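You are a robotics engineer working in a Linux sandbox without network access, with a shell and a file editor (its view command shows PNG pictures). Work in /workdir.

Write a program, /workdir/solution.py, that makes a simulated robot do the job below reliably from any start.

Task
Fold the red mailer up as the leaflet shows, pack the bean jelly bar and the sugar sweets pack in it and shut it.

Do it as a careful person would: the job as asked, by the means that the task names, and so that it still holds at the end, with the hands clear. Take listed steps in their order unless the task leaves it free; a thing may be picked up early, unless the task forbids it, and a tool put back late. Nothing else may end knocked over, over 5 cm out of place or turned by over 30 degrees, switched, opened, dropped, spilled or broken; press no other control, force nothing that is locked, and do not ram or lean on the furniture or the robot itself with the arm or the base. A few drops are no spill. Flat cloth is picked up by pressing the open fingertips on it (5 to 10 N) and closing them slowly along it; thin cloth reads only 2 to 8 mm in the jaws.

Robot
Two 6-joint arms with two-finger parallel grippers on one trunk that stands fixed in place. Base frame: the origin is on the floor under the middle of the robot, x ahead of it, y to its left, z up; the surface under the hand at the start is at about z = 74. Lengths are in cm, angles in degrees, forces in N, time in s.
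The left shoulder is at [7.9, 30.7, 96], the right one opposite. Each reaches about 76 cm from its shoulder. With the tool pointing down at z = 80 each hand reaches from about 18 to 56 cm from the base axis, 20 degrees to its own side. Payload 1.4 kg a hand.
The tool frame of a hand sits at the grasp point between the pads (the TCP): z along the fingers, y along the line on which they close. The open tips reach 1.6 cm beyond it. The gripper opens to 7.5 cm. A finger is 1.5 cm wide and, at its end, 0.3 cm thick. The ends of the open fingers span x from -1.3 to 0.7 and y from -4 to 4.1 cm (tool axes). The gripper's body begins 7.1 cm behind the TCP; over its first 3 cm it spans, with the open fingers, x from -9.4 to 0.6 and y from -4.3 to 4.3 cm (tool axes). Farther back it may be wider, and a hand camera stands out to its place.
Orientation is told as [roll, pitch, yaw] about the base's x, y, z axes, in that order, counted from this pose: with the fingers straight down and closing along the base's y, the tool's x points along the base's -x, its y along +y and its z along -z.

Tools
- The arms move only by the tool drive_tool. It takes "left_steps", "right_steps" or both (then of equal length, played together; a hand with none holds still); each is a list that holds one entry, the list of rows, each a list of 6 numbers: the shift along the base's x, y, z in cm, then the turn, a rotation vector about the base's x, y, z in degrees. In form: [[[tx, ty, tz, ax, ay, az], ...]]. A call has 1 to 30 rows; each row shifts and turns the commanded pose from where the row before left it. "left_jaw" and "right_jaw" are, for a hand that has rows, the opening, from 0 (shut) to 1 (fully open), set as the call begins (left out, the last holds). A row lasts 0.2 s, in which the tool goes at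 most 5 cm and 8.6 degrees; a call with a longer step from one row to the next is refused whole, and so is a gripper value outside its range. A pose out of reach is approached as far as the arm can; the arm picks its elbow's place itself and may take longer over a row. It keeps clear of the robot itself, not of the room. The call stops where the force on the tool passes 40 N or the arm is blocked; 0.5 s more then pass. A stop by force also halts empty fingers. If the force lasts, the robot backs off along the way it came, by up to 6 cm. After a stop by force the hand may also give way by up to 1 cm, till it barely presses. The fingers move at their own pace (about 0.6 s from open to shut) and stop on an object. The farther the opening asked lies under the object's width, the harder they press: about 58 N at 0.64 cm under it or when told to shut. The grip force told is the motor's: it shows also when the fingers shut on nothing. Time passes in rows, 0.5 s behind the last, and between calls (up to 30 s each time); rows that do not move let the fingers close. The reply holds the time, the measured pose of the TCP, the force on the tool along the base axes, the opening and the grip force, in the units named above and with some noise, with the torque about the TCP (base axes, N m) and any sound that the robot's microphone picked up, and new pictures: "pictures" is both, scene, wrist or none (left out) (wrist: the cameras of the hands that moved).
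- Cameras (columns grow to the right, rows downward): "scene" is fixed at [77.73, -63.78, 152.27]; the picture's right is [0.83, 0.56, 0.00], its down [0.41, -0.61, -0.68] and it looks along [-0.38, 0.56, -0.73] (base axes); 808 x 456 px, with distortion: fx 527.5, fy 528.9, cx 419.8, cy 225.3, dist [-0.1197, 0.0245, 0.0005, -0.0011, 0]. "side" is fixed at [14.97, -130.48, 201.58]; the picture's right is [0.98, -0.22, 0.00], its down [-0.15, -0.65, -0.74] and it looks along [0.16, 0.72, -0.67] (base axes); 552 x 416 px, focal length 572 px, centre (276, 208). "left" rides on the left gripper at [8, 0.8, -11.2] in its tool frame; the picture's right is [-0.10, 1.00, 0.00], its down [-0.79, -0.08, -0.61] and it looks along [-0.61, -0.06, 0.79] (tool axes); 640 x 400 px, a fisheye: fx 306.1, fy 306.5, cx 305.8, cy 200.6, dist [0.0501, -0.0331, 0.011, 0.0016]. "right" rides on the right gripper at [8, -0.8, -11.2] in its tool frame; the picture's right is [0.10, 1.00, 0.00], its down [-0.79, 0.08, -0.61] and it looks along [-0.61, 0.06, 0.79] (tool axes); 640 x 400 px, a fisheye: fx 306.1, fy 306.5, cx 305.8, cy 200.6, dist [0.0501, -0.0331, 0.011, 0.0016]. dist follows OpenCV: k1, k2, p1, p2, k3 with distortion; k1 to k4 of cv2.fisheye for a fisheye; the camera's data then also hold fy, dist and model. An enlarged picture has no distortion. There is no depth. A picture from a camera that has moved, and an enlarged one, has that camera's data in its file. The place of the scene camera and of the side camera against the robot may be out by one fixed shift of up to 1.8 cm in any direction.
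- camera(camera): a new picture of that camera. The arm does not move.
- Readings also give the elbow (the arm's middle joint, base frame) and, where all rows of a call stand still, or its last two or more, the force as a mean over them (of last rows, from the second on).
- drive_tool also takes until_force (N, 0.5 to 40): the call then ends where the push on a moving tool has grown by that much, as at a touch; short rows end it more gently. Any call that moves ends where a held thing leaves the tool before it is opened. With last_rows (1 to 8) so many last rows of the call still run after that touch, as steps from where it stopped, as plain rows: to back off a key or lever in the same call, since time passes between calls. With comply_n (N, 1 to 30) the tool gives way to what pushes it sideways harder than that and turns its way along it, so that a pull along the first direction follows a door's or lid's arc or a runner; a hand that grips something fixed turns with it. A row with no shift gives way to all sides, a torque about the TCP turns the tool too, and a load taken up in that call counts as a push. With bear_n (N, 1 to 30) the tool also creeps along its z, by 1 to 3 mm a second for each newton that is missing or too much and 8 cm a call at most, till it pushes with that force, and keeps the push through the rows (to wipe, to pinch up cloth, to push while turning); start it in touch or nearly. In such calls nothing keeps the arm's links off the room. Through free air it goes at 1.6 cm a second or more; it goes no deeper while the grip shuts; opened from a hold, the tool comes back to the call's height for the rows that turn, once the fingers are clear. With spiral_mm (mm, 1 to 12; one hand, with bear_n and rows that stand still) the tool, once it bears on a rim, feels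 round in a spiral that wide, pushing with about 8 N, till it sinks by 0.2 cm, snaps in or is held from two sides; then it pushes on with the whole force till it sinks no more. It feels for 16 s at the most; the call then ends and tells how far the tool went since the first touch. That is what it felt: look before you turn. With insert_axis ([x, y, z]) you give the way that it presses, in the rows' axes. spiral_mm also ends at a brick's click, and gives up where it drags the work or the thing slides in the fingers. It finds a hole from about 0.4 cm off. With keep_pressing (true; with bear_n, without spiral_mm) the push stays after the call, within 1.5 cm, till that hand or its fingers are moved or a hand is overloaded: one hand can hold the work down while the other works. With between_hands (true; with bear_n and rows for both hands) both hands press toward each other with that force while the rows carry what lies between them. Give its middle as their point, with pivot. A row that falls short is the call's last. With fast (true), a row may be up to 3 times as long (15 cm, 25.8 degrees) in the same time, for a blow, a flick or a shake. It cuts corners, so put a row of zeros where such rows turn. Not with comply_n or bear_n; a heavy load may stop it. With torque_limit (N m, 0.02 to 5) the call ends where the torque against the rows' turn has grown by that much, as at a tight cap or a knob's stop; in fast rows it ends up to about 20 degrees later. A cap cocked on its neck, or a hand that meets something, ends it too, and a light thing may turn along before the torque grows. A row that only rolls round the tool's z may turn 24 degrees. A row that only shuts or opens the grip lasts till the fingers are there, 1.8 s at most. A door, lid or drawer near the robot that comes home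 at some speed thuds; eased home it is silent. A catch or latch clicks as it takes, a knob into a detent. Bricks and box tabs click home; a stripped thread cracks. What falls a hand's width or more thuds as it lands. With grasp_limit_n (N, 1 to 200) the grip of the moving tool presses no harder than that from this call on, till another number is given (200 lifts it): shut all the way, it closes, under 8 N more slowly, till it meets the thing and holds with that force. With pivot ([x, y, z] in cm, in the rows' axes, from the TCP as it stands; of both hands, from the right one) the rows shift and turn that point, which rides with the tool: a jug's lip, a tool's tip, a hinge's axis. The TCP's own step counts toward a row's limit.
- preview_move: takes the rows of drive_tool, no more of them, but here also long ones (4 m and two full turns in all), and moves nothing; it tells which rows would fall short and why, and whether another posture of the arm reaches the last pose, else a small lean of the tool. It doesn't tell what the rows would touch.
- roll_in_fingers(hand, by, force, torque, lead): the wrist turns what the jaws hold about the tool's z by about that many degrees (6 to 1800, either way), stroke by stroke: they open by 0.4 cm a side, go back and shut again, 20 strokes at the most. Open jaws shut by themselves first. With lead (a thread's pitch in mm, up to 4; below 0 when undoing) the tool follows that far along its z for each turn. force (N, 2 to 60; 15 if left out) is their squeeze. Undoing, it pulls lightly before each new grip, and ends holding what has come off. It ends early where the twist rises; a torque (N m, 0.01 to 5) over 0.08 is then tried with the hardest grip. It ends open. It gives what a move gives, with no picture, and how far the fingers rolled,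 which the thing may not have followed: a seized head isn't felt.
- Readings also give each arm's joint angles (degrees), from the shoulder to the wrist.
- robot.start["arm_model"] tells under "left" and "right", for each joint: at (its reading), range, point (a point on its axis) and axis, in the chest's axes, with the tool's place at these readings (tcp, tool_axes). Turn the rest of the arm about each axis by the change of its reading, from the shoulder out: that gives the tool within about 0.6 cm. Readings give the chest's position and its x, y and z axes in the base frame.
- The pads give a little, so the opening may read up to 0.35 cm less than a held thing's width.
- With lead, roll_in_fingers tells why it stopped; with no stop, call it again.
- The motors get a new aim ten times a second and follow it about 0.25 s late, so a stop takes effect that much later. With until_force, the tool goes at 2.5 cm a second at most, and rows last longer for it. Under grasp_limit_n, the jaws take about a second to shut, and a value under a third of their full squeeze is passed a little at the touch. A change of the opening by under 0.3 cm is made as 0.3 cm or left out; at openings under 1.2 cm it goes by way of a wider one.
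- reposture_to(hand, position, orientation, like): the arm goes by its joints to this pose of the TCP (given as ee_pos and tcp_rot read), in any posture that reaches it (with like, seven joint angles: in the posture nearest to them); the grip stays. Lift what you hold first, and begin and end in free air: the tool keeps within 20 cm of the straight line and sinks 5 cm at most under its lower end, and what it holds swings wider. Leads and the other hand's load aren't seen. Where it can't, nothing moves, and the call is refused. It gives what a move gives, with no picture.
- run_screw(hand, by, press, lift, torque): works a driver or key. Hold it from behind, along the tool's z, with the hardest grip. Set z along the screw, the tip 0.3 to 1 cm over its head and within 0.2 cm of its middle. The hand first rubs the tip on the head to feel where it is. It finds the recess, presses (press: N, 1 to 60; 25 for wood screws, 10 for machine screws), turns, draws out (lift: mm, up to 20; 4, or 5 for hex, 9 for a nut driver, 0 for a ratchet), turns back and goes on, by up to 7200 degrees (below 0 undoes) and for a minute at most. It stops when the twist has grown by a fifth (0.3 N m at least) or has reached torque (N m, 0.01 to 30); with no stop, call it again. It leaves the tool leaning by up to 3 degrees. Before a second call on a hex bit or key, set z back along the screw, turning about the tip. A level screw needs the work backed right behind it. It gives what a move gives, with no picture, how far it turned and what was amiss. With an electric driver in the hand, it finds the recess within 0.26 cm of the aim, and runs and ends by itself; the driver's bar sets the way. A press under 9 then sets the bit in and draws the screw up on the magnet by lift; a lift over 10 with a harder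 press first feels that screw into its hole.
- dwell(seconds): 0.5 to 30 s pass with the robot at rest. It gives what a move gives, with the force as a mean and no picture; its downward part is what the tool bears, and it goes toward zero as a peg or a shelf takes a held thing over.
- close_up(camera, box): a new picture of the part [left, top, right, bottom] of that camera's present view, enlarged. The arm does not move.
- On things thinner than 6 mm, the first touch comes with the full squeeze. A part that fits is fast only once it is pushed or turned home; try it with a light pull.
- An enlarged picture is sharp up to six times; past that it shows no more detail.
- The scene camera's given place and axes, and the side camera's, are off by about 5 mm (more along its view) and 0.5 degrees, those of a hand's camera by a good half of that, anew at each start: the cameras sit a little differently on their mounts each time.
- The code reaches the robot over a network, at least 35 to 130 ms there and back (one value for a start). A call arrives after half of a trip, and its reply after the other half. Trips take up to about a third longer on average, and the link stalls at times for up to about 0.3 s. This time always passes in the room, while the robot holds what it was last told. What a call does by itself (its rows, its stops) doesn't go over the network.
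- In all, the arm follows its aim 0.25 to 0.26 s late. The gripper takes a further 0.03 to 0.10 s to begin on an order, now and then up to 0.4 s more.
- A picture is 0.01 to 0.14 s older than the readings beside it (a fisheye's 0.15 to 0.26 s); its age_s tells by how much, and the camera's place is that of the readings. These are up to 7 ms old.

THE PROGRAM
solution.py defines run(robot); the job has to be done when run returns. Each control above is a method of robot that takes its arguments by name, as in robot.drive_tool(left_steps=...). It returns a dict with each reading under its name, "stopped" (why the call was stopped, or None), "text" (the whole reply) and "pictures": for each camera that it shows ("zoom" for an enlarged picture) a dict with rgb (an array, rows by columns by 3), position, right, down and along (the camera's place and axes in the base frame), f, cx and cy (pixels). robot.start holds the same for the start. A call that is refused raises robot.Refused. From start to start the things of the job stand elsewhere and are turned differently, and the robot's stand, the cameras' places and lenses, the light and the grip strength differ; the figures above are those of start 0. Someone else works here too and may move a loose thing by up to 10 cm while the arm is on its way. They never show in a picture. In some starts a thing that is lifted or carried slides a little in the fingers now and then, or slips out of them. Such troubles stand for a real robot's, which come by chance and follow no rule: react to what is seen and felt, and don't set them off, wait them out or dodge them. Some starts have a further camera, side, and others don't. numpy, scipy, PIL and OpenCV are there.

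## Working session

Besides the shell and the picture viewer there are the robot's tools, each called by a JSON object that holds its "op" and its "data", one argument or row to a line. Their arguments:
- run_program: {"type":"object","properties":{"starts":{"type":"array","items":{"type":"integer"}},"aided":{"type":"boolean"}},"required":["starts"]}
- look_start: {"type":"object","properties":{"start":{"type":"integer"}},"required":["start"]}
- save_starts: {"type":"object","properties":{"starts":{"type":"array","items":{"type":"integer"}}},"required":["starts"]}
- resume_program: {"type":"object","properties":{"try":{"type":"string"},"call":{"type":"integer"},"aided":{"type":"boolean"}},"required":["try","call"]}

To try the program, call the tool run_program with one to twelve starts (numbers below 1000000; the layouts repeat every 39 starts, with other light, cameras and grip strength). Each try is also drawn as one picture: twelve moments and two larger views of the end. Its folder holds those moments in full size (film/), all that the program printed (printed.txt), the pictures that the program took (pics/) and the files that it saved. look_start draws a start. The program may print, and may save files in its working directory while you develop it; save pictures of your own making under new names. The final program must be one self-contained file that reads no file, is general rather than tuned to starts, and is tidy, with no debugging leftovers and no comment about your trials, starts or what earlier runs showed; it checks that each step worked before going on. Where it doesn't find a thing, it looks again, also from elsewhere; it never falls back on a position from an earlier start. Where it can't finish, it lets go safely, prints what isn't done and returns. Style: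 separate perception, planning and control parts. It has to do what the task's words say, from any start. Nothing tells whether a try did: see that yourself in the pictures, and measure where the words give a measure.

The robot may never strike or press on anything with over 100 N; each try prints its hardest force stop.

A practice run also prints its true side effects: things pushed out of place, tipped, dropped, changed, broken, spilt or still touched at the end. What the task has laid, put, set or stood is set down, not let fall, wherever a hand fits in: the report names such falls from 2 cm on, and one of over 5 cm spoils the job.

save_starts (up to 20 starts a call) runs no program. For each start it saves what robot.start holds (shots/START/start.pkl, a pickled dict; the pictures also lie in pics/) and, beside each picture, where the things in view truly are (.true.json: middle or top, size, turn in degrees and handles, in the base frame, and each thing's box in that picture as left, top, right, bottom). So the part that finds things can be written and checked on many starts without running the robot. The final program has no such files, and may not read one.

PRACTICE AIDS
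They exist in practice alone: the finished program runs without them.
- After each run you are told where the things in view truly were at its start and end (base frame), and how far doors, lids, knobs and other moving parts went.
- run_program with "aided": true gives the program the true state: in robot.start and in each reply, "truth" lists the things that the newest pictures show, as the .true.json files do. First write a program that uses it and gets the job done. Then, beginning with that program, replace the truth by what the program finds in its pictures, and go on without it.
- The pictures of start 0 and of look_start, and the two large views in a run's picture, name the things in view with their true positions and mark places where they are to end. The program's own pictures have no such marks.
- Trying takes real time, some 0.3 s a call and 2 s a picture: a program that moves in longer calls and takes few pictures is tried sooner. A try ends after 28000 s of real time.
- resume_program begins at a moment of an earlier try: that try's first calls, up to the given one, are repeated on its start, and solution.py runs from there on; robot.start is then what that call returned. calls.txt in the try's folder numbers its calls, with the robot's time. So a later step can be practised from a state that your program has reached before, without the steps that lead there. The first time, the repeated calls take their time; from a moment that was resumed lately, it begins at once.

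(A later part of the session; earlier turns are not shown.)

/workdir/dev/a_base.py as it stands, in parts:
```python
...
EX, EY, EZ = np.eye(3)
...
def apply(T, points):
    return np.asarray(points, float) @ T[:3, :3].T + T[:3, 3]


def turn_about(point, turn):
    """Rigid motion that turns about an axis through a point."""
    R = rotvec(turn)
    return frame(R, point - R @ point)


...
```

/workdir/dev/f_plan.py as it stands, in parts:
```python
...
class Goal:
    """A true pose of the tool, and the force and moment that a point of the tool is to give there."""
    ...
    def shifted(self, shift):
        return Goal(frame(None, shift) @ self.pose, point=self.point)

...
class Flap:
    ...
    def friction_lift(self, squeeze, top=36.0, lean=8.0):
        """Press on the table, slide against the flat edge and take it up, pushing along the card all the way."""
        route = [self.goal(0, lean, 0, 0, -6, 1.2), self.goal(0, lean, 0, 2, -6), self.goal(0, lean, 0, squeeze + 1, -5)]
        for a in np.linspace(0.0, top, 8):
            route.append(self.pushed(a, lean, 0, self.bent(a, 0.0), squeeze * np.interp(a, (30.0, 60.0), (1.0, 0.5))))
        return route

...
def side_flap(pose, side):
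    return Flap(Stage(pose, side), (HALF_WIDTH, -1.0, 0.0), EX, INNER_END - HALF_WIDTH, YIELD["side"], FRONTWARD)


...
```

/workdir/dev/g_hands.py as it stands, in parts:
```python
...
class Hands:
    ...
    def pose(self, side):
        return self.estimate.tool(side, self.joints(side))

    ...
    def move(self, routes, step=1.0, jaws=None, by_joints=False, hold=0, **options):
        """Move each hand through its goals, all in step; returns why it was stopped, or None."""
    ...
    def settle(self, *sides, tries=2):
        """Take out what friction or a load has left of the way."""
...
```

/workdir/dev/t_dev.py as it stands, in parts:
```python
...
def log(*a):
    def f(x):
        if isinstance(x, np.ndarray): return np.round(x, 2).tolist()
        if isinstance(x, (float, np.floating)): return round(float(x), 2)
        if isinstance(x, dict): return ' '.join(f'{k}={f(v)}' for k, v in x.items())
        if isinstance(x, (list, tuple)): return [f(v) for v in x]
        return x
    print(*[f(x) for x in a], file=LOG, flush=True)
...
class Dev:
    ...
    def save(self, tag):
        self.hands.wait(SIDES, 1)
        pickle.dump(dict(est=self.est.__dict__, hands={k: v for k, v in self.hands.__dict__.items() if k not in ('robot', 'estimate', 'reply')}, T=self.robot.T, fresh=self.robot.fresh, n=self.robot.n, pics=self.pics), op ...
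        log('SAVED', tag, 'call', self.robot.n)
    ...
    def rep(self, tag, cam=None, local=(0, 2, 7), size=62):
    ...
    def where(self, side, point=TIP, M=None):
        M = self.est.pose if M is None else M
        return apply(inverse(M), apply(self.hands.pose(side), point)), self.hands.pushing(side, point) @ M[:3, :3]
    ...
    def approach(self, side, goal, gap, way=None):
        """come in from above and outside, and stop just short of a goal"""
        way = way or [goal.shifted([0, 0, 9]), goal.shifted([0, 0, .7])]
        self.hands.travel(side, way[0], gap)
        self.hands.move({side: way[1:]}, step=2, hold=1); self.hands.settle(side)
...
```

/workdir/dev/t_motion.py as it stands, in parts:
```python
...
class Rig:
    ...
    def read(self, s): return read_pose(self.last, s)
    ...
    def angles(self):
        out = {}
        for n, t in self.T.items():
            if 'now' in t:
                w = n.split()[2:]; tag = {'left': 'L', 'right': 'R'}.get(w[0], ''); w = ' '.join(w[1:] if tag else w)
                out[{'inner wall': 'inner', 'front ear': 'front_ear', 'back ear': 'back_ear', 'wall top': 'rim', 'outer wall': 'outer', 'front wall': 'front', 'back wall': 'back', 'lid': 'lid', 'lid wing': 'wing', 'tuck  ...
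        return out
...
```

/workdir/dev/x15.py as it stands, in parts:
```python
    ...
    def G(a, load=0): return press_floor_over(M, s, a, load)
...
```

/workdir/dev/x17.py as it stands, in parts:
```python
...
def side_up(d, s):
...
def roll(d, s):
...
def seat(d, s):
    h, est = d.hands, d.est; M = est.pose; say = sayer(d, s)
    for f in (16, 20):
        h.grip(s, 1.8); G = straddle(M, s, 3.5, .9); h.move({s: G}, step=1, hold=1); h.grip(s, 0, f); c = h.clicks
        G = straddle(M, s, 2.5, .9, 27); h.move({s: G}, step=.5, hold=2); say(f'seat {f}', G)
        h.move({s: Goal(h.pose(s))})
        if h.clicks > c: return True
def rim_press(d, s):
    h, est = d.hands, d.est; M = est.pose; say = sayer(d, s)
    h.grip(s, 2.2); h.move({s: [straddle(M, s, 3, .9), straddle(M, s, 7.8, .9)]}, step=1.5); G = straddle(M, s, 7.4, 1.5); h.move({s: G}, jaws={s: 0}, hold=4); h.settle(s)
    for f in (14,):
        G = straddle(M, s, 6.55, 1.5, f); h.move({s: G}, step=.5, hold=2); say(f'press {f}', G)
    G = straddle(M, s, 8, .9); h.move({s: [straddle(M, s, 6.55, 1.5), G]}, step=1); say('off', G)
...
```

```bash
cd /workdir/dev; cat t_dev.py x17.py mk.sh chk.py mont.py
```

```text
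# dev-only helpers
import pickle, os
LOG = open('log.txt', 'a')
def log(*a):
    def f(x):
        if isinstance(x, np.ndarray): return np.round(x, 2).tolist()
        if isinstance(x, (float, np.floating)): return round(float(x), 2)
        if isinstance(x, dict): return ' '.join(f'{k}={f(v)}' for k, v in x.items())
        if isinstance(x, (list, tuple)): return [f(v) for v in x]
        return x
    print(*[f(x) for x in a], file=LOG, flush=True)
TRUE_NAMES = {'inner wall': 'inner', 'front ear': 'front_ear', 'back ear': 'back_ear', 'wall top': 'rim', 'outer wall': 'outer', 'front wall': 'front', 'back wall': 'back', 'lid': 'lid', 'lid wing': 'wing', 'tuck flap': 'tuck'}
def short(n):
    w = n.split()[2:]; tag = {'left': 'L', 'right': 'R'}.get(w[0], '')
    return TRUE_NAMES[' '.join(w[1:] if tag else w)] + tag
class Spy:
    """wraps the robot: counts calls, notes truth and stops"""
    def __init__(self, robot):
        self.r = robot; self.start = robot.start; self.Refused = robot.Refused; self.n = 0; self.T = {}; self.fresh = {}; self.note(robot.start); self.last = robot.start; self.meta = []
    def note(self, r):
        for t in r.get('truth', []) or []:
            if r.get('pictures') or t['name'] not in self.T: self.T[t['name']] = t; self.fresh[t['name']] = self.n
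    def __getattr__(self, name):
        def call(**kw):
            r = getattr(self.r, name)(**kw); self.n += 1; self.note(r)
            if 'left_ee_pos' in r: self.last = r
            for line in r.get('text', '').split('\n'):
                if line.strip() and not line.startswith(('t:', 'left_', 'right_', 'chest', 'truth', 'stops so far')) and name not in ('camera', 'close_up', 'preview_move') and 'joints allow' not in line: log(f'  [{self.n}]', line[:220])
            for k, p in (r.get('pictures') or {}).items():
                self.meta.append(dict(n=self.n, key=k, camera=kw.get('camera', k), data={a: b for a, b in p.items() if a != 'rgb'}, reply={a: b for a, b in self.last.items() if a not in ('pictures', 'text', 'truth')}, truth=dict(self.T), fresh=dict(self.fresh)))
                pickle.dump(self.meta, open('meta.pkl', 'wb'))
            return r
        return call
def true_angles(T):
    return {short(n): t['now'] for n, t in T.items() if 'now' in t and n.startswith('red mailer')}
PIVOT_Y = {'back_ear': 9.86, 'front_ear': -9.86, 'wing': 19.35}
def true_pose(T, fresh=None, angles=None):
    F = panel_frames(np.eye(4), angles or true_angles(T)); A, B = [], []; newest = max(fresh.values()) if fresh else 0
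    for n, t in T.items():
        if 'now' in t and (not fresh or fresh[n] == newest) and short(n)[:5] in ('front', 'back', 'outer'):
            p = PANELS[short(n)]; c = p.point + EY * PIVOT_Y.get(p.name[:-1], 0)
            for d in (-5, 5): A.append(apply(F[p.name], c + d * p.axis)); B.append(vec(*t['pivot']) + d * vec(*t['axis']))
    if len(A) < 4: m = T['red mailer']; return flat_pose(*m['centre'][:2], 74.0, m['yaw'])
    A, B = np.array(A), np.array(B); R = Rotation.align_vectors(B - B.mean(0), A - A.mean(0))[0].as_matrix()
    P = frame(R, B.mean(0) - R @ A.mean(0))
    return flat_pose(P[0, 3], P[1, 3], 74.0, heading(R[:, 0])) if R[2, 2] > cosd(1.5) else P
def describe(P): return [P[0, 3], P[1, 3], P[2, 3], heading(P[:3, 0]) + 90, np.degrees(np.arccos(min(1, P[2, 2])))]

def facing(yaw=0, lean=0, lean_dir=0):
    return rotvec(-lean * vec(-sind(lean_dir), cosd(lean_dir), 0)) @ rotvec(EZ * yaw) @ TOOL_DOWN

class Dev:
    def __init__(self, robot, saved=None):
        self.robot = Spy(robot); self.est = Estimate(); self.hands = Hands(self.robot, self.est)
        if saved:
            S = pickle.load(open(saved, 'rb')); self.est.__dict__.update(S['est']); self.hands.__dict__.update(S['hands'])
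            self.robot.T, self.robot.fresh, self.robot.n = S['T'], S['fresh'], S['n']; self.fixed = {c: Picture(p) for c, p in S['pics'].items()}; self.pics = S['pics']
            return
        self.est.pose = true_pose(self.robot.T); self.est.loosen(.05, .5)
        self.pics = {c: p for c, p in robot.start['pictures'].items() if c in ('scene', 'side')}
        self.fixed = {c: Picture(p) for c, p in self.pics.items()}
        self.est.fit([View(c, robot.start['pictures'][c], robot.start) for c in self.fixed])
    def save(self, tag):
        self.hands.wait(SIDES, 1)
        pickle.dump(dict(est=self.est.__dict__, hands={k: v for k, v in self.hands.__dict__.items() if k not in ('robot', 'estimate', 'reply')}, T=self.robot.T, fresh=self.robot.fresh, n=self.robot.n, pics=self.pics), open(tag + '.pkl', 'wb'))
        log('SAVED', tag, 'call', self.robot.n)
    def view(self, c):
        return View(c, self.robot.camera(camera=c)['pictures'][c], self.hands.reply)
    def zoom(self, local, size, cam='scene'):
        pic = self.fixed[cam]; centre = apply(self.est.pose, local)
        u = pic.project(centre); w = size * pic.focal[0] / np.linalg.norm(pic.pose[:3, 3] - centre); h = w * pic.height / pic.width
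        b = [max(0, u[0] - w / 2), max(0, u[1] - h / 2), min(pic.width, u[0] + w / 2), min(pic.height, u[1] + h / 2)]
        return View(cam, self.robot.close_up(camera=cam, box=[int(v) for v in b])['pictures']['zoom'], self.hands.reply)
    def rep(self, tag, cam=None, local=(0, 2, 7), size=62):
        self.zoom(local, size, cam or self.cam)
        if getattr(self.robot.r, 'fake', 0) is True: return
        R = self.robot; first = R.n
        for more in ('side', 'left', 'right', None):
            new = {n: t for n, t in R.T.items() if R.fresh[n] >= first}
            stale = [k for k in self.watch if k not in true_angles(new)]
            if not stale or not more: break
            if more in self.fixed or more in SIDES: R.camera(camera=more)
        self.est.angles.update(true_angles(new))
        if sum(short(n)[:5] in ('front', 'back', 'outer') for n, t in new.items() if 'now' in t) > 1 or 'red mailer' in new: self.est.pose = true_pose(new, None, self.est.angles)
        if stale: tag += f' (unseen {stale})'
        log(f'[{R.n}] {tag}:', np.round(describe(self.est.pose), 1), {k: v for k, v in self.est.angles.items() if abs(v - getattr(self, 'told', {}).get(k, 0)) > 1.4})
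        self.told = {k: v if abs(v - getattr(self, 'told', {}).get(k, 0)) > 1.4 else getattr(self, 'told', {}).get(k, 0) for k, v in self.est.angles.items()}
    cam = 'scene'; watch = ('front', 'back')
    def where(self, side, point=TIP, M=None):
        M = self.est.pose if M is None else M
        return apply(inverse(M), apply(self.hands.pose(side), point)), self.hands.pushing(side, point) @ M[:3, :3]
    def park(self, *sides):
        for s in sides: self.hands.travel(s, parked(s))
    def calibrate(self):
        self.park(*SIDES)
        for s in SIDES:
            m = MIRROR[s]
            for p, yaw, lean, ld in (((28, 14, 90), -30, 0, 0), ((35, 8, 87), -100, 20, -90), ((42, 10, 88), -75, 35, -10), ((38, 2, 86), 20, 30, -60), ((30, 5, 85), 30, 10, 60), ((30, 20, 86), -40, 25, -120)):
                G = frame(facing(yaw * m, lean, ld * m), vec(p[0], p[1] * m, p[2]))
                self.hands.move({s: Goal(G)}, step=4, by_joints=True, hold=2)
                self.est.fit([self.view(s)])
            self.park(s)
    def approach(self, side, goal, gap, way=None):
        """come in from above and outside, and stop just short of a goal"""
        way = way or [goal.shifted([0, 0, 9]), goal.shifted([0, 0, .7])]
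        self.hands.travel(side, way[0], gap)
        self.hands.move({side: way[1:]}, step=2, hold=1); self.hands.settle(side)
    def press(self, side, goal, force=22):
        self.approach(side, goal, 0.0, [goal.drawn_back(4).shifted(.7 * EZ), goal.shifted(.7 * EZ)])
        self.hands.move({side: [goal, goal.giving(-force * EZ)]}, step=.8, hold=1)
    def leave(self, side, *shifts):
        g = Goal(self.hands.aim(side)); route = [g, g.shifted(.7 * EZ)]
        for s in shifts or (-4 * g.pose[:3, 2],): route.append(route[-1].shifted(s))
        self.hands.move({side: route}, step=2); self.park(side)
    def drag(self, target):
        h = self.hands
        for _ in range(4):
            P = self.est.pose; turn = wrap(heading(target[:3, 0]) - heading(P[:3, 0])); shift = target[:3, 3] - P[:3, 3]
            if abs(turn) < 5 and np.linalg.norm(shift) < 1.5: return
            turn = np.clip(turn + np.clip(2 * turn, -7, 7), -60, 60)
            def spots(u): return {s: P[:3, 3] + u * shift + 11.3 * MIRROR[s] * (rotvec(EZ * turn * (u - .5)) @ EY) + CARD * EZ for s in SIDES}
            def goals(u, down, pull):
                return {s: Stage(flat_pose(*spots(u)[s], -90), s).goal(NOTHING, (-.3, .1, -1), (.8, -.6, 0)).giving(pull * unit(spots(u + .01)[s] - spots(u)[s]) - down * EZ) for s in SIDES}
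            G = goals(0, 0, 0)
            h.move({s: G[s].shifted([0, 0, 8]) for s in SIDES}, step=4, by_joints=True, jaws=dict.fromkeys(SIDES, 0.0))
            h.move({s: G[s].shifted([0, 0, .7]) for s in SIDES}, step=2, hold=1); h.settle(*SIDES)
            legs = [G, goals(0, 5, 0)] + [goals(u, 5, 2.4) for u in np.linspace(0, 1, 7)]
            h.move({s: [g[s] for g in legs] for s in SIDES}, step=1.2, hold=2)
            if 0: log('  lag', [(apply(h.aim(s), TIP) - apply(h.pose(s), TIP)) for s in SIDES], [h.pushing(s) for s in SIDES])
            h.move({s: [Goal(h.pose(s), -5 * EZ), Goal(h.pose(s)), Goal(h.pose(s)).shifted([0, 0, 8])] for s in SIDES}, step=2)
            self.est.pose = flat_pose(*(P[:3, 3] + shift), heading(P[:3, 0]) + turn); self.rep('dragged')
    def fold(self, push, s, top, wait=3, steps=(), spare=3):
        h, est = self.hands, self.est; M = est.pose; name = seen_from(s, {push.hinge: 0}).popitem()[0]; A = dict(est.angles); rest = A[name]
        G = push.goal(M, s, A, rest - 15); self.watch = (name,)
        self.approach(s, G, 0.0, [G.drawn_back(6), G])
        a0 = rest; e = 0
        for t in (*steps, top):
            route = [push.goal(M, s, A, a, .02 + .8 * strain(a, rest)) for a in np.linspace(a0, t, 2 + int((t - a0) / 18))]
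            e = h.push(s, route + route[-1:], spare, e)
            if e is None: log('STOP'); e = 0
            est.angles[name] = a0 = t; self.rep(f'{name} at {t}'); log('    ', self.where(s, BALL, M), e)
        end = max(set_after(top), rest + 8)
        h.move({s: [push.goal(M, s, A, a, .6 * strain(a, end)) for a in np.linspace(top, end - 20, 7)[1:]]}, step=1.5, hold=1); est.angles[name] = end
        h.move({s: Goal(h.aim(s)).drawn_back(6)}, step=2); self.rep(f'{name} free')
Z = dict(local=(0, 0, 5), size=45)
def back_fold(d, cx=35):
    h, est = d.hands, d.est; s = 'right'
    d.drag(flat_pose(cx, -11, 74, -55)); d.park(*SIDES)
    M = est.pose
    d.press('left', hold_on_back_wall(M, 'left')); d.rep('held'); M = est.pose
    flap = floor_flap(M, s)
    def predict(a): est.pose = lid_down_pose(M, a); est.angles['back'] = a
    for squeeze in (6.5, 8):
        route = flap.friction_lift(squeeze)
        d.approach(s, route[0], 7.5)
        h.move({s: route[:3]}, step=.5, hold=1)
        h.move({s: route[3:]}, step=.6, hold=1)
        h.move({s: [flap.goal(26, 8, 0, 4, 0), flap.goal(16, 8, 0, short=2)]}, step=1, hold=1); predict(7); d.rep('free')
        if est.angles['back'] > 3: break
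        h.move({s: route[0].shifted([0, 0, 8])}, step=1)
    else: return False
    route = flap.scoop(est.angles['back'], 120)
    h.move({s: route[0]}, step=1.5); h.move({s: route[1:]}, step=1.0, hold=2)
    def steep(a, share, load=1.):
        n = vec(0, sind(a), cosd(a)); radial = vec(0, -cosd(a), sind(a)); F = 2.5 * load * (n - share * radial)
        return flap.goal(a, 42, 1.8, F[1], F[2])
    h.move({s: steep(120, 1)}, hold=2); predict(120); d.rep('120')
    g = Goal(h.aim('left')); h.move({'left': [g, g.shifted([0, 0, .6])]}, step=1, hold=1)
    d.leave('left', M[:3, :3] @ vec(-5, 5, 2))
    h.move({s: [steep(a, np.tan(np.radians(165 - a))) for a in (128, 136, 144, 150)]}, step=1.2, hold=4); predict(140); d.rep('deep')
    for _ in range(3): d.robot.dwell(seconds=30)
    d.rep('deep')
    h.move({s: [steep(a, min(1, np.tan(np.radians(165 - a))), strain(a, 92)) for a in np.arange(140, 75, -10)]}, step=1.5, hold=1); predict(90)
    d.leave(s, M[:3, :3] @ vec(0, -2, 5)); d.rep('free'); d.save('up'); return True
def front_fold(d):
    h, est = d.hands, d.est; s = 'right'
    a0 = describe(est.pose)[4]; M = lid_down_pose(est.pose, -a0); M = flat_pose(M[0, 3], M[1, 3], 74, heading(M[:3, 0])); log('floor', a0, describe(M))
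    G = front_grip(est.frames(), s)
    d.approach(s, G, 4.5, [G.drawn_back(5), G]); h.grip(s, 0, 58)
    N = flat_pose(36, 0, 74, -145); K = flat_pose(39, 0, 74, -90); M = frame(None, vec(-2, 0, 0)) @ M
    route = [front_swing(frame(None, .4 * EZ) @ M, s, a, 0, False) for a in (80, 66, 52)] + [front_swing(M, s, 52 * (1 - u), 80 * u + 10) for u in (.1, .25, .5, .75, 1)]
    route += [front_swing(blend(M, N, u), s, 0, 90) for u in (.25, .5, .75, 1)]
    h.move({s: route}, step=1.3, hold=1); est.pose = N; est.angles['front'] = 90; est.angles['back'] = 61
    h.move({s: [front_swing(N, s, -1, a) for a in (105, 120, 132, 143)]}, step=1.2, hold=3); est.angles['front'] = 138; d.rep('deep')
    for _ in range(4): d.robot.dwell(seconds=30)
    d.rep('deep')
    route = [front_swing(N, s, 0, a).giving(-3.3 * strain(a, 85) * EZ) for a in (125, 110, 95, 90)] + [front_swing(blend(N, K, u), s, 0, 90).giving(-.5 * EZ) for u in (.25, .5, .75, 1)] + [front_swing(K, s, 0, 88, False)]
    h.move({s: route}, step=1.5, hold=2); est.pose = K; est.angles['front'] = 85
    h.grip(s, 3); h.move({s: Goal(h.aim(s)).drawn_back(5)}, step=2); d.park(s); d.rep('walls'); d.save('walls')
def ears(d, s):
    for wall in ('front', 'back'):
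        d.watch = (wall, wall + '_ear' + TAG[s]); d.rep('before')
        if wall == 'back' and d.est.angles['back'] < 68: nudge(d, s)
        d.fold(EAR_PUSH[wall], s, 148)
def edge_angle(est, s, hinge):
    edge = apply(panel_frames(np.eye(4), seen_from(s, est.angles))['innerR'], (INNER_END, 0, 0)); return heading([edge[0] - hinge, edge[2]])
def crease_roll(d, s):
    h, est = d.hands, d.est; T = TAG[s]; d.watch = ('outer' + T, 'rim' + T, 'inner' + T); M = est.pose
    flap = side_flap(M, s)
    for squeeze in (8, 9):
        route = flap.friction_lift(squeeze)
        d.approach(s, route[0], 7.5)
        h.move({s: route[:3]}, step=.5, hold=1)
        h.move({s: route[3:]}, step=.6, hold=1); d.rep('lifted'); log('    ', d.where(s, route[-1].point, M))
        h.move({s: [flap.goal(26, 8, 0, 4, 0), flap.goal(16, 8, 0, short=2)]}, step=1, hold=1); est.angles['rim' + T] = 22; d.rep('free')
        rest = edge_angle(est, s, RIM_X)
        if rest > 12: break
        h.move({s: route[0].shifted([0, 0, 8])}, step=1)
    else: return False
    route = turn_over(M, s, rest); flap = inner_flap(M, s)
    h.move({s: route[0]}, step=1.5)
    for part in (route[1:6], route[6:9], route[9:13], route[13:]):
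        h.move({s: part}, step=1.0, hold=2); d.rep('turn')
    h.move({s: [flap.pushed(a, 45, 2.6, 6 * strain(a, 95), 0) for a in (160, 140, 120, 100, 85)] + [flap.goal(85, 45, 2.6).drawn_back(3)]}, step=1.5); d.rep('free')
    return True
def lift_roll(d, s):
    h, est = d.hands, d.est; T = TAG[s]; M = est.pose; flap = outer_flap(M, s)
    route = flap.friction_lift(6.5, 48, 25)
    h.move({s: [route[0].shifted(4 * EZ).drawn_back(1), route[0].shifted(.7 * EZ)]}, step=2, hold=1); h.settle(s)
    h.move({s: route[:3]}, step=.5, hold=1); h.move({s: route[3:]}, step=.6, hold=1); d.rep('lifted'); log('    ', d.where(s, route[-1].point, M))
    h.move({s: [flap.goal(34, 25, 0, 3, 0), flap.goal(22, 25, 0, short=2)]}, step=1, hold=1); d.rep('free')
def nudge(d, s, wall='back'):
    h, est = d.hands, d.est; M = est.pose; A = dict(est.angles); a0 = A[wall]; d.watch = (wall,); P = NUDGE[wall]; top = {'back': 86, 'front': 91}[wall]
    G = P.goal(M, s, A, a0 - {'back': 5, 'front': 12}[wall]); d.approach(s, G, 0.0, [G.drawn_back(5), G])
    h.move({s: [P.goal(M, s, A, a, u) for a, u in zip(np.linspace(a0, top, 4), (.2, .5, .7, .8))]}, step=1.2, hold=1); est.angles[wall] = top; d.rep('nudged')
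    G = P.goal(M, s, A, 70); h.move({s: [G, G.drawn_back(5)]}, step=1.5); est.angles[wall] = 82; d.rep('free')
def clamp(d, s, delta=None):
    h, est = d.hands, d.est; M = est.pose; T = TAG[s]; d.watch = ('front', 'back', 'front_ear' + T, 'back_ear' + T)
    G = hold_at_ears(M, s, .7); d.approach(s, G, 3.5, [G.drawn_back(8), G.shifted(.6 * EZ)]); d.rep('over ears', **Z)
    G = hold_at_ears(M, s, .2); h.move({s: [G.shifted(.5 * EZ), G.giving(-3 * EZ)]}, step=.5, hold=1); z0 = d.where(s, G.point, M)[0][2]; log('touch', d.where(s, G.point, M))
    delta = delta or 6.15 * np.radians(min(87.5 - est.angles['back'], 91 - est.angles['front']))
    h.move({s: G.shifted((delta + z0 - CARD) * EZ)}, step=.5, hold=1); h.settle(s); log('up', delta, d.where(s, G.point, M))
    h.grip(s, 0, 40); d.rep('gripped', **Z); log('  ', h.gap(s), d.where(s, G.point, M))
    h.move({s: [G, G.giving(-20 * EZ)]}, step=.5, hold=2); d.rep('clamped', **Z); log('  ', h.gap(s), d.where(s, G.point, M))
def side_up(d, s):
    h, est = d.hands, d.est; T = TAG[s]; d.watch = ('outer' + T, 'rim' + T, 'inner' + T); M = est.pose
    route = side_flap(M, s).friction_lift(7.5, 26, 14); P = route[-1].point
    d.approach(s, route[0], 7.5)
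    h.move({s: route[:3]}, step=.5, hold=1)
    h.move({s: route[3:] + [under_side(M, s, 20.2, 6.0, (-2.5, 0, 1))]}, step=.6, hold=1); d.rep('lifted'); log('    ', d.where(s, P, M))
    h.move({s: [under_side(M, s, *p) for p in ((23, 4.3), (24.8, 1.8), (23.5, .7))]}, step=1, hold=1); h.settle(s); d.rep('free'); log('    ', d.where(s, P, M))
    h.move({s: under_side(M, s, 19.2, .7, (-2, 0, 0))}, step=.8, hold=1); d.rep('under'); log('    ', d.where(s, P, M))
    h.move({s: [raise_side(M, s, a, 1) for a in (10, 25, 40, 55, 72)]}, step=.8, hold=2); d.rep('scooped'); log('    ', d.where(s, P, M))
    h.move({s: [raise_side(M, s, a, u) for a, u in ((60, .5), (45, .2), (22, 0))] + [raise_side(M, s, 22, 0).drawn_back(9)]}, step=1.5); est.angles['outer' + T] = 33; d.rep('free')
    return est.angles['outer' + T] > 15
def sayer(d, s):
    T = TAG[s]; h = d.hands; d.watch = ('outer' + T, 'rim' + T, 'inner' + T)
    def say(tag, G):
        M = d.est.pose; d.rep(tag, **Z); log('    ', h.gap(s), d.where(s, G.point, M), apply(inverse(M), apply(G.pose, G.point)), h.clicks, [d.est.angles[k] for k in d.watch])
    return say
def roll(d, s):
    h, est = d.hands, d.est; T = TAG[s]; M = est.pose; a0 = est.angles['outer' + T]; say = sayer(d, s)
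    r0, i0 = est.angles['rim' + T], est.angles['inner' + T]
    G = roll_over(M, s, a0 - 7, r0, i0, 4.3, 45, gap=7.5)[0]; d.approach(s, G, 7.5, [G.drawn_back(4), G])
    route = [roll_over(M, s, a, r0 + b, i0 + b / 3, 4.3, l, (-f, 0, 0), 7.5)[0] for a, b, l, f in ((a0, 0, 45, .5), (60, 4, 45, 1), (75, 6, 45, 1.2), (85, 8, 40, 1.2))]
    h.move({s: route}, step=.8, hold=1); say('raised', route[-1])
    if est.angles['outer' + T] < 25: raise SystemExit
    route = [roll_over(M, s, 86, r0 + 8, i0 + 3, 2.6, 30, (-1.3, 0, -1.5), 7.5)[0], roll_over(M, s, 90, 45, 11, 2.6, 15, (-1.5, 0, -4), 7.5)[0], roll_over(M, s, 90, 68, 13, 2.6, 5, (-1, 0, -4.5), 7.5)[0]]
    h.move({s: route}, step=.8, hold=1); say('level', route[-1])
    G = roll_over(M, s, 90, 85, 15, 2.6, 0, (-.5, 0, -5), 5.5)[0]; h.move({s: G}, jaws={s: 5.5}, step=.6, hold=1); say('down', G)
    G = roll_over(M, s, 90, 90, 25, 2.6, 0, (-.5, 0, -5), 3.6)[0]; h.move({s: G}, jaws={s: 3.6}, step=.5, hold=1); say('backed', G)
    for z, f in ((3.5, 4), (1.5, 2), (.55, 0)):
        G = straddle(M, s, z, 3.3, f); h.move({s: G}, jaws={s: 3.3}, step=.6, hold=1); say(f'deep {z}', G)
    G = straddle(M, s, .55, 2.0); h.move({s: G}, jaws={s: 0}, step=.3, hold=2, grasp_limit_n=35); say('squeeze', G)
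    G = straddle(M, s, .55, .9); h.move({s: G}, step=.5, hold=1); say('centred', G)
def seat(d, s):
    h, est = d.hands, d.est; M = est.pose; say = sayer(d, s)
    for f in (16, 20):
        h.grip(s, 1.8); G = straddle(M, s, 3.5, .9); h.move({s: G}, step=1, hold=1); h.grip(s, 0, f); c = h.clicks
        G = straddle(M, s, 2.5, .9, 27); h.move({s: G}, step=.5, hold=2); say(f'seat {f}', G)
        h.move({s: Goal(h.pose(s))})
        if h.clicks > c: return True
def rim_press(d, s):
    h, est = d.hands, d.est; M = est.pose; say = sayer(d, s)
    h.grip(s, 2.2); h.move({s: [straddle(M, s, 3, .9), straddle(M, s, 7.8, .9)]}, step=1.5); G = straddle(M, s, 7.4, 1.5); h.move({s: G}, jaws={s: 0}, hold=4); h.settle(s)
    for f in (14,):
        G = straddle(M, s, 6.55, 1.5, f); h.move({s: G}, step=.5, hold=2); say(f'press {f}', G)
    G = straddle(M, s, 8, .9); h.move({s: [straddle(M, s, 6.55, 1.5), G]}, step=1); say('off', G)
def hold_wall(d, s):
    h, M = d.hands, d.est.pose; G = straddle(M, s, 8, .9)
    h.move({s: G}, jaws={s: 3}, hold=2); h.move({s: straddle(M, s, 2.5, .9)}, step=1.5, hold=1); h.grip(s, 0, 58); G = straddle(M, s, 2.5, .9, 20); h.move({s: G}, step=.6, hold=1); sayer(d, s)('holding', G)
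def run(robot):
    d = Dev(robot, '/workdir/runs/055_start0/first.pkl'); h = d.hands; M = d.est.pose; s = 'right'
    h.move({s: straddle(M, s, 2.5, .9)}); h.grip(s, 3); h.move({s: straddle(M, s, 9, .9)}, step=2); d.press(s, hold_on_floor(M, s)); d.rep('held'); d.save('held')
    if not side_up(d, 'left'): return
    d.save('upL'); roll(d, 'left'); d.save('closedL')
    if not seat(d, 'left'): return
    rim_press(d, 'left'); d.save('second')
#!/bin/bash
cd /workdir/dev; cat a_base.py b_kin.py c_model.py d_shape.py e_track.py f_plan.py g_hands.py t_dev.py "$@" > ../solution.py; python3 -m py_compile ../solution.py
exec(open('/workdir/dev/lib.py').read())
for _f in ['f_plan','g_hands']: exec(compile(open(f'/workdir/dev/{_f}.py').read(),_f,'exec'))
from scipy.optimize import minimize
NF=len(FINGER_BALLS)
def mpose(x,y,h): return flat_pose(x,y,74,h-90)
def measure(tools,frames,touch={},grip={}):
    """tools: side->(pose,gap); touch: side->panels that tips may touch; grip: side->panels between the fingers"""
    out={};B={}
    for s,(T,g) in tools.items():
        b=B[s]=robot_balls(s,T,g);k=s[0]
        out[k+'slack']=(backward(s,T)[1]/8,'')
        out[k+'trunk']=(trunk_gap(b)-1.5,'')
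        tips=np.zeros(len(b),bool);tips[[0,1,2,NF,NF+1,NF+2]]=True
        fing=np.zeros(len(b),bool);fing[:2*NF]=True
        depth=np.ones(len(b));depth[:2*NF]=np.tile(np.clip((1.6-FINGER_BALLS[:,2])/8,.3,1),2)
        out[k+'table']=(np.min(((b[:,2]-b[:,3]-74)/depth)[~tips]),'')
        best=(99,'')
        for n in PANELS:
            use=~fing if n in grip.get(s,()) else ~tips if n in touch.get(s,()) else np.ones(len(b),bool)
            local=apply(inverse(frames[n]),b[use,:3])
            d=(np.hypot(np.maximum(beyond_panel(n,local),0),local[:,2]-CARD/2)-b[use,3]-CARD/2)/depth[use]
            if d.min()<best[0]: best=(d.min(),f'{n}:{np.flatnonzero(use)[d.argmin()]}')
        out[k+'card']=best
    if len(B)==2: out['hands']=(ball_gap(B['left'],B['right'])/2,'')
    return out
def worst(ms):
    return {k:min(((m[k][0],m[k][1],i) for i,m in enumerate(ms) if k in m)) for k in {k for m in ms for k in m}}
def show(tag,ms):
    w=worst(ms);print(tag,' '.join(f'{k}={v[0]:.1f}'+(f'({v[1]}@{v[2]})' if v[0]<2 else '') for k,v in sorted(w.items()) if v[0]<6))
def score(ms):
    v=np.array([x[0] for m in ms for x in m.values()]);return -np.log(np.sum(np.exp(-2.5*np.minimum(v,8))))/2.5
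def opt(f,x0,scale,n=300):
    x0=np.array(x0,float);scale=np.array(scale,float)
    r=minimize(lambda u:-score(f(x0+u*scale))+.01*u@u,np.zeros(len(x0)),method='Nelder-Mead',options=dict(maxfev=n,initial_simplex=np.vstack([np.zeros(len(x0)),np.eye(len(x0))])))
    x=x0+r.x*scale;print('opt',x,round(-r.fun,2));return x
def rolled(along,roll): return vec(sind(roll),-cosd(roll),0)
import sys,glob
from PIL import Image,ImageDraw
# mont.py run pattern cols width [from to]
R=sys.argv[1]
if R=='last': R=sorted(glob.glob('/workdir/runs/*'))[-1]
fs=sorted(glob.glob(f'{R}/{sys.argv[2]}'));c=int(sys.argv[3]);w=int(sys.argv[4])
if len(sys.argv)>5: fs=fs[int(sys.argv[5]):int(sys.argv[6])]
ims=[Image.open(f).convert('RGB') for f in fs];h=max(int(i.height*w/i.width) for i in ims)
M=Image.new('RGB',(c*w,h*((len(ims)+c-1)//c)))
for k,(f,i) in enumerate(zip(fs,ims)):
    i=i.resize((w,int(i.height*w/i.width)),Image.LANCZOS);d=ImageDraw.Draw(i);n=f.split('/')[-1][:-4];d.rectangle((0,0,7*len(n)+4,13),fill='black');d.text((2,1),n,fill='yellow');M.paste(i,((k%c)*w,(k//c)*h))
M.save('/workdir/tmp/a.png')
```

```bash
cd /workdir; cat runs/058_start0/log.txt | cut -c1-220; ls runs/058_start0/pics | tail -20; echo; cat runs/057_start0/log.txt | cut -c1-220; python3 dev/mont.py last 'pics/*zoom.png' 3 520 0 6
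```

```text
[337] held: [40.0, -0.9, 74.0, 2.3, 0.0] front=87.6 back=87.3 lid=9.4 front_earR=89.6 back_earR=89.6 outerR=89.5 rimR=91.6 innerR=87.7 front_earL=77.0 back_earL=75.8
SAVED held call 338
[345] lifted: [40.4, -1.1, 74.0, -0.2, 0.0] 
     [[-19.11, -0.68, 6.67], [0.26, 0.03, -0.36]]
[349] free: [40.4, -1.1, 74.0, -0.2, 0.0] 
     [[-23.5, -1.16, 0.36], [-0.52, -0.24, 0.84]]
[351] under: [40.4, -1.1, 74.0, -0.2, 0.0] 
     [[-18.61, -0.68, 1.03], [1.09, 0.43, -0.55]]
[356] scooped (unseen ['innerL']): [40.5, -1.1, 74.0, -0.1, 0.0] 
     [[-11.39, -0.75, 9.01], [0.34, 0.14, -0.52]]
[361] free (unseen ['outerL']): [40.4, -1.1, 74.0, -0.1, 0.0] outerL=33
SAVED upL call 362
[368] raised: [40.4, -1.1, 74.0, -0.1, 0.0] outerL=0.0
     7.51 [[-10.67, -0.85, 11.7], [1.47, 1.12, -1.18]] [-11.04, -1.0, 11.37] 1 [0.0, -0.0, 0.0]
403_zoom.json
403_zoom.png
405_zoom.json
405_zoom.png
406_side.json
406_side.png
407_left.json
407_left.png
408_right.json
408_right.png
410_zoom.json
410_zoom.png
411_side.json
411_side.png
412_left.json
412_left.png
413_right.json
413_right.png
420_zoom.json
420_zoom.png

[335] lifted: [40.0, -0.9, 74.0, 2.1, 0.0] front=87.2 back=86.6 lid=9.4 front_earR=90.0 back_earR=90.0 outerR=90.4 rimR=93.7 innerR=86.8 front_earL=77.0 back_earL=75.8 outerL=10.0 rimL=12.9 innerL=12.3
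     [[-22.28, -0.75, 5.49], [7.05, -0.25, -4.92]]
[337] under: [40.0, -0.9, 74.0, 2.2, 0.0] outerL=1.8 rimL=50.8 innerL=15.1
     [[-19.88, -0.78, 6.41], [3.8, 1.18, -2.72]]
[342] scooped (unseen ['outerL', 'rimL', 'innerL']): [40.0, -0.9, 74.0, 2.2, 0.0] 
     [[-11.6, -0.65, 11.13], [1.51, 0.4, -1.92]]
[347] free (unseen ['outerL']): [40.0, -0.9, 74.0, 2.2, 0.0] outerL=33 rimL=23.6 innerL=0.7
SAVED upL call 348
[354] raised: [40.0, -0.9, 74.0, 2.2, 0.0] outerL=10.0 rimL=93.6 innerL=12.8
     7.51 [[-9.09, -0.38, 10.92], [1.55, -0.17, 0.35]] [-9.04, -1.0, 10.8] 1 [10.0, 93.6, 12.8]
```

View /workdir/tmp/a.png

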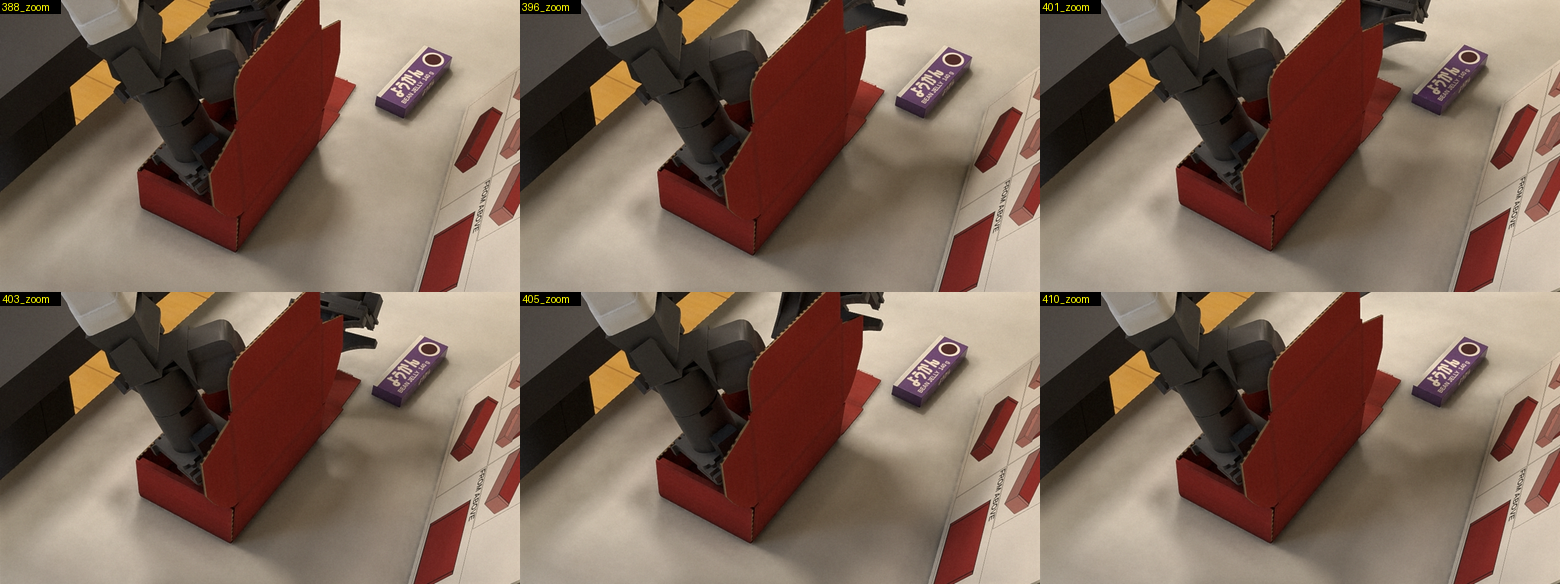

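```bash
cd /workdir/dev; python3 - <<'E'
s=open('x17.py').read()
s=s[:s.index('def run(robot):')]
open('x_steps.py','w').write(s)
E
cat > x18.py <<'E'
def tilt(G, axis, deg):
    p = apply(G.pose, G.point); return Goal(turn_about(p, axis * deg) @ G.pose, G.force, G.point)
def run(robot):
    d = Dev(robot, '/workdir/runs/058_start0/held.pkl'); h = d.hands; s = 'left'; d.watch = ('outerL',); d.cam = 'side'
    first = True
    for lean, tx, tz in ((14, 0, 0), (8, 0, 0), (2, 0, 0), (8, 4, 0), (8, -4, 0), (8, 0, 5), (8, 0, -5), (-4, 0, 0)):
        M = d.est.pose
        route = [tilt(tilt(G, M[:3, 0], tx), EZ, tz) for G in side_flap(M, s).friction_lift(7.5, 14, lean)]; P = route[-1].point
        if first: d.approach(s, route[0], 7.5); first = False
        else: h.move({s: route[0].shifted(.7 * EZ)}, step=1.5, hold=1); h.settle(s)
        h.move({s: route[0]}, step=.5, hold=1); a = d.where(s, P, M)
        h.move({s: route[1:3]}, step=.5, hold=1); b = d.where(s, P, M)
        log((lean, tx, tz), a, b)
        if abs(b[0][0]) > 23.5:
            h.move({s: route[3:]}, step=.6, hold=1); log('    ', d.where(s, P, M)); d.rep('lift', local=(-18, 0, 2), size=30)
            h.move({s: route[:2:-1] + [route[0].shifted(.7 * EZ)]}, step=1.5)
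        else:
            h.move({s: Goal(h.pose(s)).shifted(1.5 * EZ)}); d.rep('over', local=(-18, 0, 2), size=30)
        d.est.angles.update(outerL=0, rimL=0, innerL=0); d.told.update(outerL=0, rimL=0, innerL=0)
E
./mk.sh x_steps.py x18.py
```

```text
(no output)
```

{"op": "resume_program", "data": {
  "try": "058_start0",
  "call": 338,
  "aided": true
}}

```text
start 0: the program ran to its end; ended at 826 s after 65 calls; force stops 0; side effects: gift is still touched; picture: runs/059_start0/film.png
truly, at the start (base frame, cm): red mailer middle [33.7, -12.4, 74.1], turned -80.0 degrees; bean jelly bar middle [48.9, 19.3, 74.9], turned 72.0 degrees; red mailer inside top [34.1, -12.3, 74.3], turned -80.0 degrees; sugar sweets pack middle [55.3, -33.0, 74.9], turned 94.0 degrees; red mailer right inner wall middle [37.3, -33.0, 74.1], turned to 0.0 degrees (shut 90.0, open 0.0); red mailer right front ear middle [26.5, -27.4, 74.1], turned to -0.0 degrees (shut 90.0, open 0.0); red mailer right wall top middle [36.7, -29.6, 74.1], turned to 0.0 degrees (shut 90.0, open 0.0); red mailer right outer wall middle [36.1, -26.2, 74.1], turned to 0.0 degrees (shut 90.0, open 0.0); red mailer left inner wall middle [30.0, 8.2, 74.1], turned to 0.0 degrees (shut 90.0, open 0.0); red mailer left wall top middle [30.6, 4.8, 74.1], turned to 0.0 degrees (shut 90.0, open 0.0); red mailer right back ear middle [45.5, -24.0, 74.1], turned to 0.0 degrees (shut 90.0, open 0.0); red mailer left outer wall middle [31.2, 1.4, 74.1], turned to 0.0 degrees (shut 90.0, open 0.0); red mailer left back ear middle [40.9, 2.5, 74.1], turned to 0.0 degrees (shut 90.0, open 0.0); red mailer front wall middle [24.0, -14.1, 74.1], turned to 0.0 degrees (shut 90.0, open 0.0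)
truly, at the end (base frame, cm): red mailer middle [40.4, -1.1, 74.1], turned -89.0 degrees; bean jelly bar middle [51.7, 27.9, 74.9], turned 86.0 degrees; red mailer inside top [40.8, -1.1, 74.3], turned -89.0 degrees; sugar sweets pack middle [55.3, -33.0, 74.9], turned 94.0 degrees; red mailer left inner wall middle [40.2, 19.8, 74.2], turned to -0.0 degrees (shut 90.0, open 0.0); red mailer left wall top middle [40.2, 16.4, 74.1], turned to 0.0 degrees (shut 90.0, open 0.0); red mailer right inner wall middle [40.5, -11.2, 77.3], turned to 87.8 degrees (shut 90.0, open 0.0); red mailer right outer wall middle [40.5, -11.9, 77.3], turned to 89.6 degrees (shut 90.0, open 0.0); red mailer front wall middle [33.6, -1.1, 77.3], turned to 87.9 degrees (shut 90.0, open 0.0); red mailer left outer wall middle [40.3, 12.9, 74.1], turned to -0.0 degrees (shut 90.0, open 0.0); red mailer right wall top middle [40.5, -11.6, 80.4], turned to 91.6 degrees (shut 90.0, open 0.0); red mailer right back ear middle [44.2, -11.6, 77.2], turned to 89.6 degrees (shut 90.0, open 0.0); red mailer back wall middle [47.1, -1.0, 77.3], turned to 89.1 degrees (shut 90.0, open 0.0); red mailer left front ear middle [36.5, 10.0, 77.3], turned to 76.9 degrees (shut 90.0, open 0.0); red mailer left back ear middle [44.1, 10.2, 77.2], turned to 75.7 degrees (shut 90.0, open 0.0); red mailer lid middle [46.4, -1.0, 86.9], turned to 7.5 degrees (shut 90.0, open 0.0)
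truly, parts that move: red mailer right inner wall turns from 90 (shut) to 0 (open) degrees: 0 at the start, 0 to 87.8 on the way, 87.8 at the end; red mailer right front ear turns from 90 (shut) to 0 (open) degrees: -0 at the start, -0 to 89.6 on the way, 89.6 at the end; red mailer right wall top turns from 90 (shut) to 0 (open) degrees: 0 at the start, 0 to 92.9 on the way, 91.6 at the end; red mailer right outer wall turns from 90 (shut) to 0 (open) degrees: 0 at the start, 0 to 89.8 on the way, 89.6 at the end; red mailer left inner wall turns from 90 (shut) to 0 (open) degrees: 0 at the start, 0 to 9.8 on the way, -0 at the end; red mailer left wall top turns from 90 (shut) to 0 (open) degrees: 0 at the start, 0 to 10.2 on the way, 0 at the end; red mailer right back ear turns from 90 (shut) to 0 (open) degrees: 0 at the start, 0 to 89.6 on the way, 89.6 at the end; red mailer left outer wall turns from 90 (shut) to 0 (open) degrees: 0 at the start, 0 to 5.5 on the way, -0 at the end
```

```bash
cd /workdir; cat $(ls -d runs/* | tail -1)/log.txt | cut -c1-220
```

```text
[14, 0, 0] [[-25.12, -0.97, -0.22], [0.12, -0.13, -8.51]] [[-23.69, -0.88, -0.13], [8.45, -0.18, -10.53]]
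     [[-23.1, -0.85, 3.33], [7.38, -0.02, -6.89]]
[346] lift: [40.0, -0.9, 74.0, 2.4, 0.0] front=87.7 back=87.6 lid=9.4 front_earR=89.6 back_earR=89.6 outerR=89.6 rimR=91.6 innerR=87.7 front_earL=77.0 back_earL=75.8 outerL=5.5 rimL=10.0 innerL=9.6
[8, 0, 0] [[-25.2, -1.02, -0.22], [-0.02, -0.14, -9.09]] [[-23.61, -0.99, -0.18], [7.83, -0.12, -11.0]]
     [[-23.33, -0.96, 2.16], [6.86, -0.31, -0.26]]
[354] lift: [40.0, -0.9, 74.0, 2.4, 0.0] outerL=5.1 rimL=6.7 innerL=6.3
[2, 0, 0] [[-25.12, -0.9, -0.25], [-0.34, -0.22, -8.56]] [[-23.62, -0.86, -0.23], [7.4, -0.12, -9.97]]
     [[-23.51, -0.81, 1.94], [7.03, -0.42, -0.26]]
[362] lift: [40.0, -0.9, 74.0, 2.5, 0.0] outerL=4.8 rimL=4.0 innerL=3.7
[8, 4, 0] [[-25.16, -1.09, -0.19], [-0.03, 0.11, -8.24]] [[-23.6, -1.12, -0.17], [7.95, 0.32, -11.18]]
     [[-23.41, -1.08, 2.07], [6.93, -0.23, 0.46]]
[370] lift: [40.0, -0.9, 74.0, 2.4, 0.0] outerL=5.2 rimL=5.2 innerL=4.8
[8, -4, 0] [[-25.16, -0.72, -0.22], [-0.14, -0.52, -8.87]] [[-23.65, -0.74, -0.16], [7.94, -0.72, -11.36]]
     [[-23.28, -0.7, 2.42], [6.87, -0.6, -1.87]]
[378] lift: [40.0, -0.9, 74.0, 2.4, 0.0] outerL=5.1 rimL=7.9 innerL=7.5
[8, 0, 5] [[-25.16, -0.85, -0.24], [-0.04, -0.25, -8.27]] [[-23.67, -0.82, -0.17], [8.13, -0.28, -11.67]]
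     [[-23.11, -0.78, 2.94], [6.94, -0.27, -4.08]]
[386] lift: [40.0, -0.9, 74.0, 2.4, 0.0] outerL=5.5 rimL=10.2 innerL=9.8
[8, 0, -5] [[-25.14, -0.92, -0.22], [-0.13, -0.16, -8.0]] [[-23.65, -0.95, -0.18], [7.75, -0.14, -11.61]]
     [[-23.45, -1.1, 1.89], [6.77, -0.18, 0.79]]
[394] lift: [40.1, -0.9, 74.0, 2.3, 0.0] outerL=5.4 rimL=4.4 innerL=4.0
[-4, 0, 0] [[-24.99, -0.71, 0.42], [-1.04, 0.06, -11.05]] [[-24.45, -0.67, 0.59], [8.06, 0.13, -12.64]]
     [[-22.17, -1.14, 1.54], [4.3, 0.28, 0.5]]
[402] lift: [40.4, -1.1, 74.0, 0.7, 0.0] back=89.0
```

```bash
cd /workdir/dev; python3 - <<'E'
s=open('x_steps.py').read()
s=s.replace("""    route = side_flap(M, s).friction_lift(7.5, 26, 14); P = route[-1].point
    d.approach(s, route[0], 7.5)
    h.move({s: route[:3]}, step=.5, hold=1)
""","""    route = side_flap(M, s).friction_lift(7.5, 26, 12); P = route[-1].point
    d.approach(s, route[0], 7.5)
    h.move({s: route[0]}, step=.5, hold=1); h.move({s: route[1:3]}, step=.5, hold=1); log('catch', d.where(s, P, M))
""")
s=s.replace("d.rep('free'); log('    ', d.where(s, P, M))\n    h.move({s: under_side","d.rep('free'); log('    ', d.where(s, P, M))\n    if est.angles['rim' + T] < 8: return False\n    h.move({s: under_side")
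open('x_steps.py','w').write(s)
E
cat > x19.py <<'E'
def run(robot):
    d = Dev(robot, '/workdir/runs/058_start0/held.pkl'); h = d.hands; d.cam = 'side'
    if not side_up(d, 'left'): return
    d.save('upL'); roll(d, 'left'); d.save('closedL')
    if not seat(d, 'left'): return
    rim_press(d, 'left'); d.save('second')
E
./mk.sh x_steps.py x19.py
```

```text
(no output)
```

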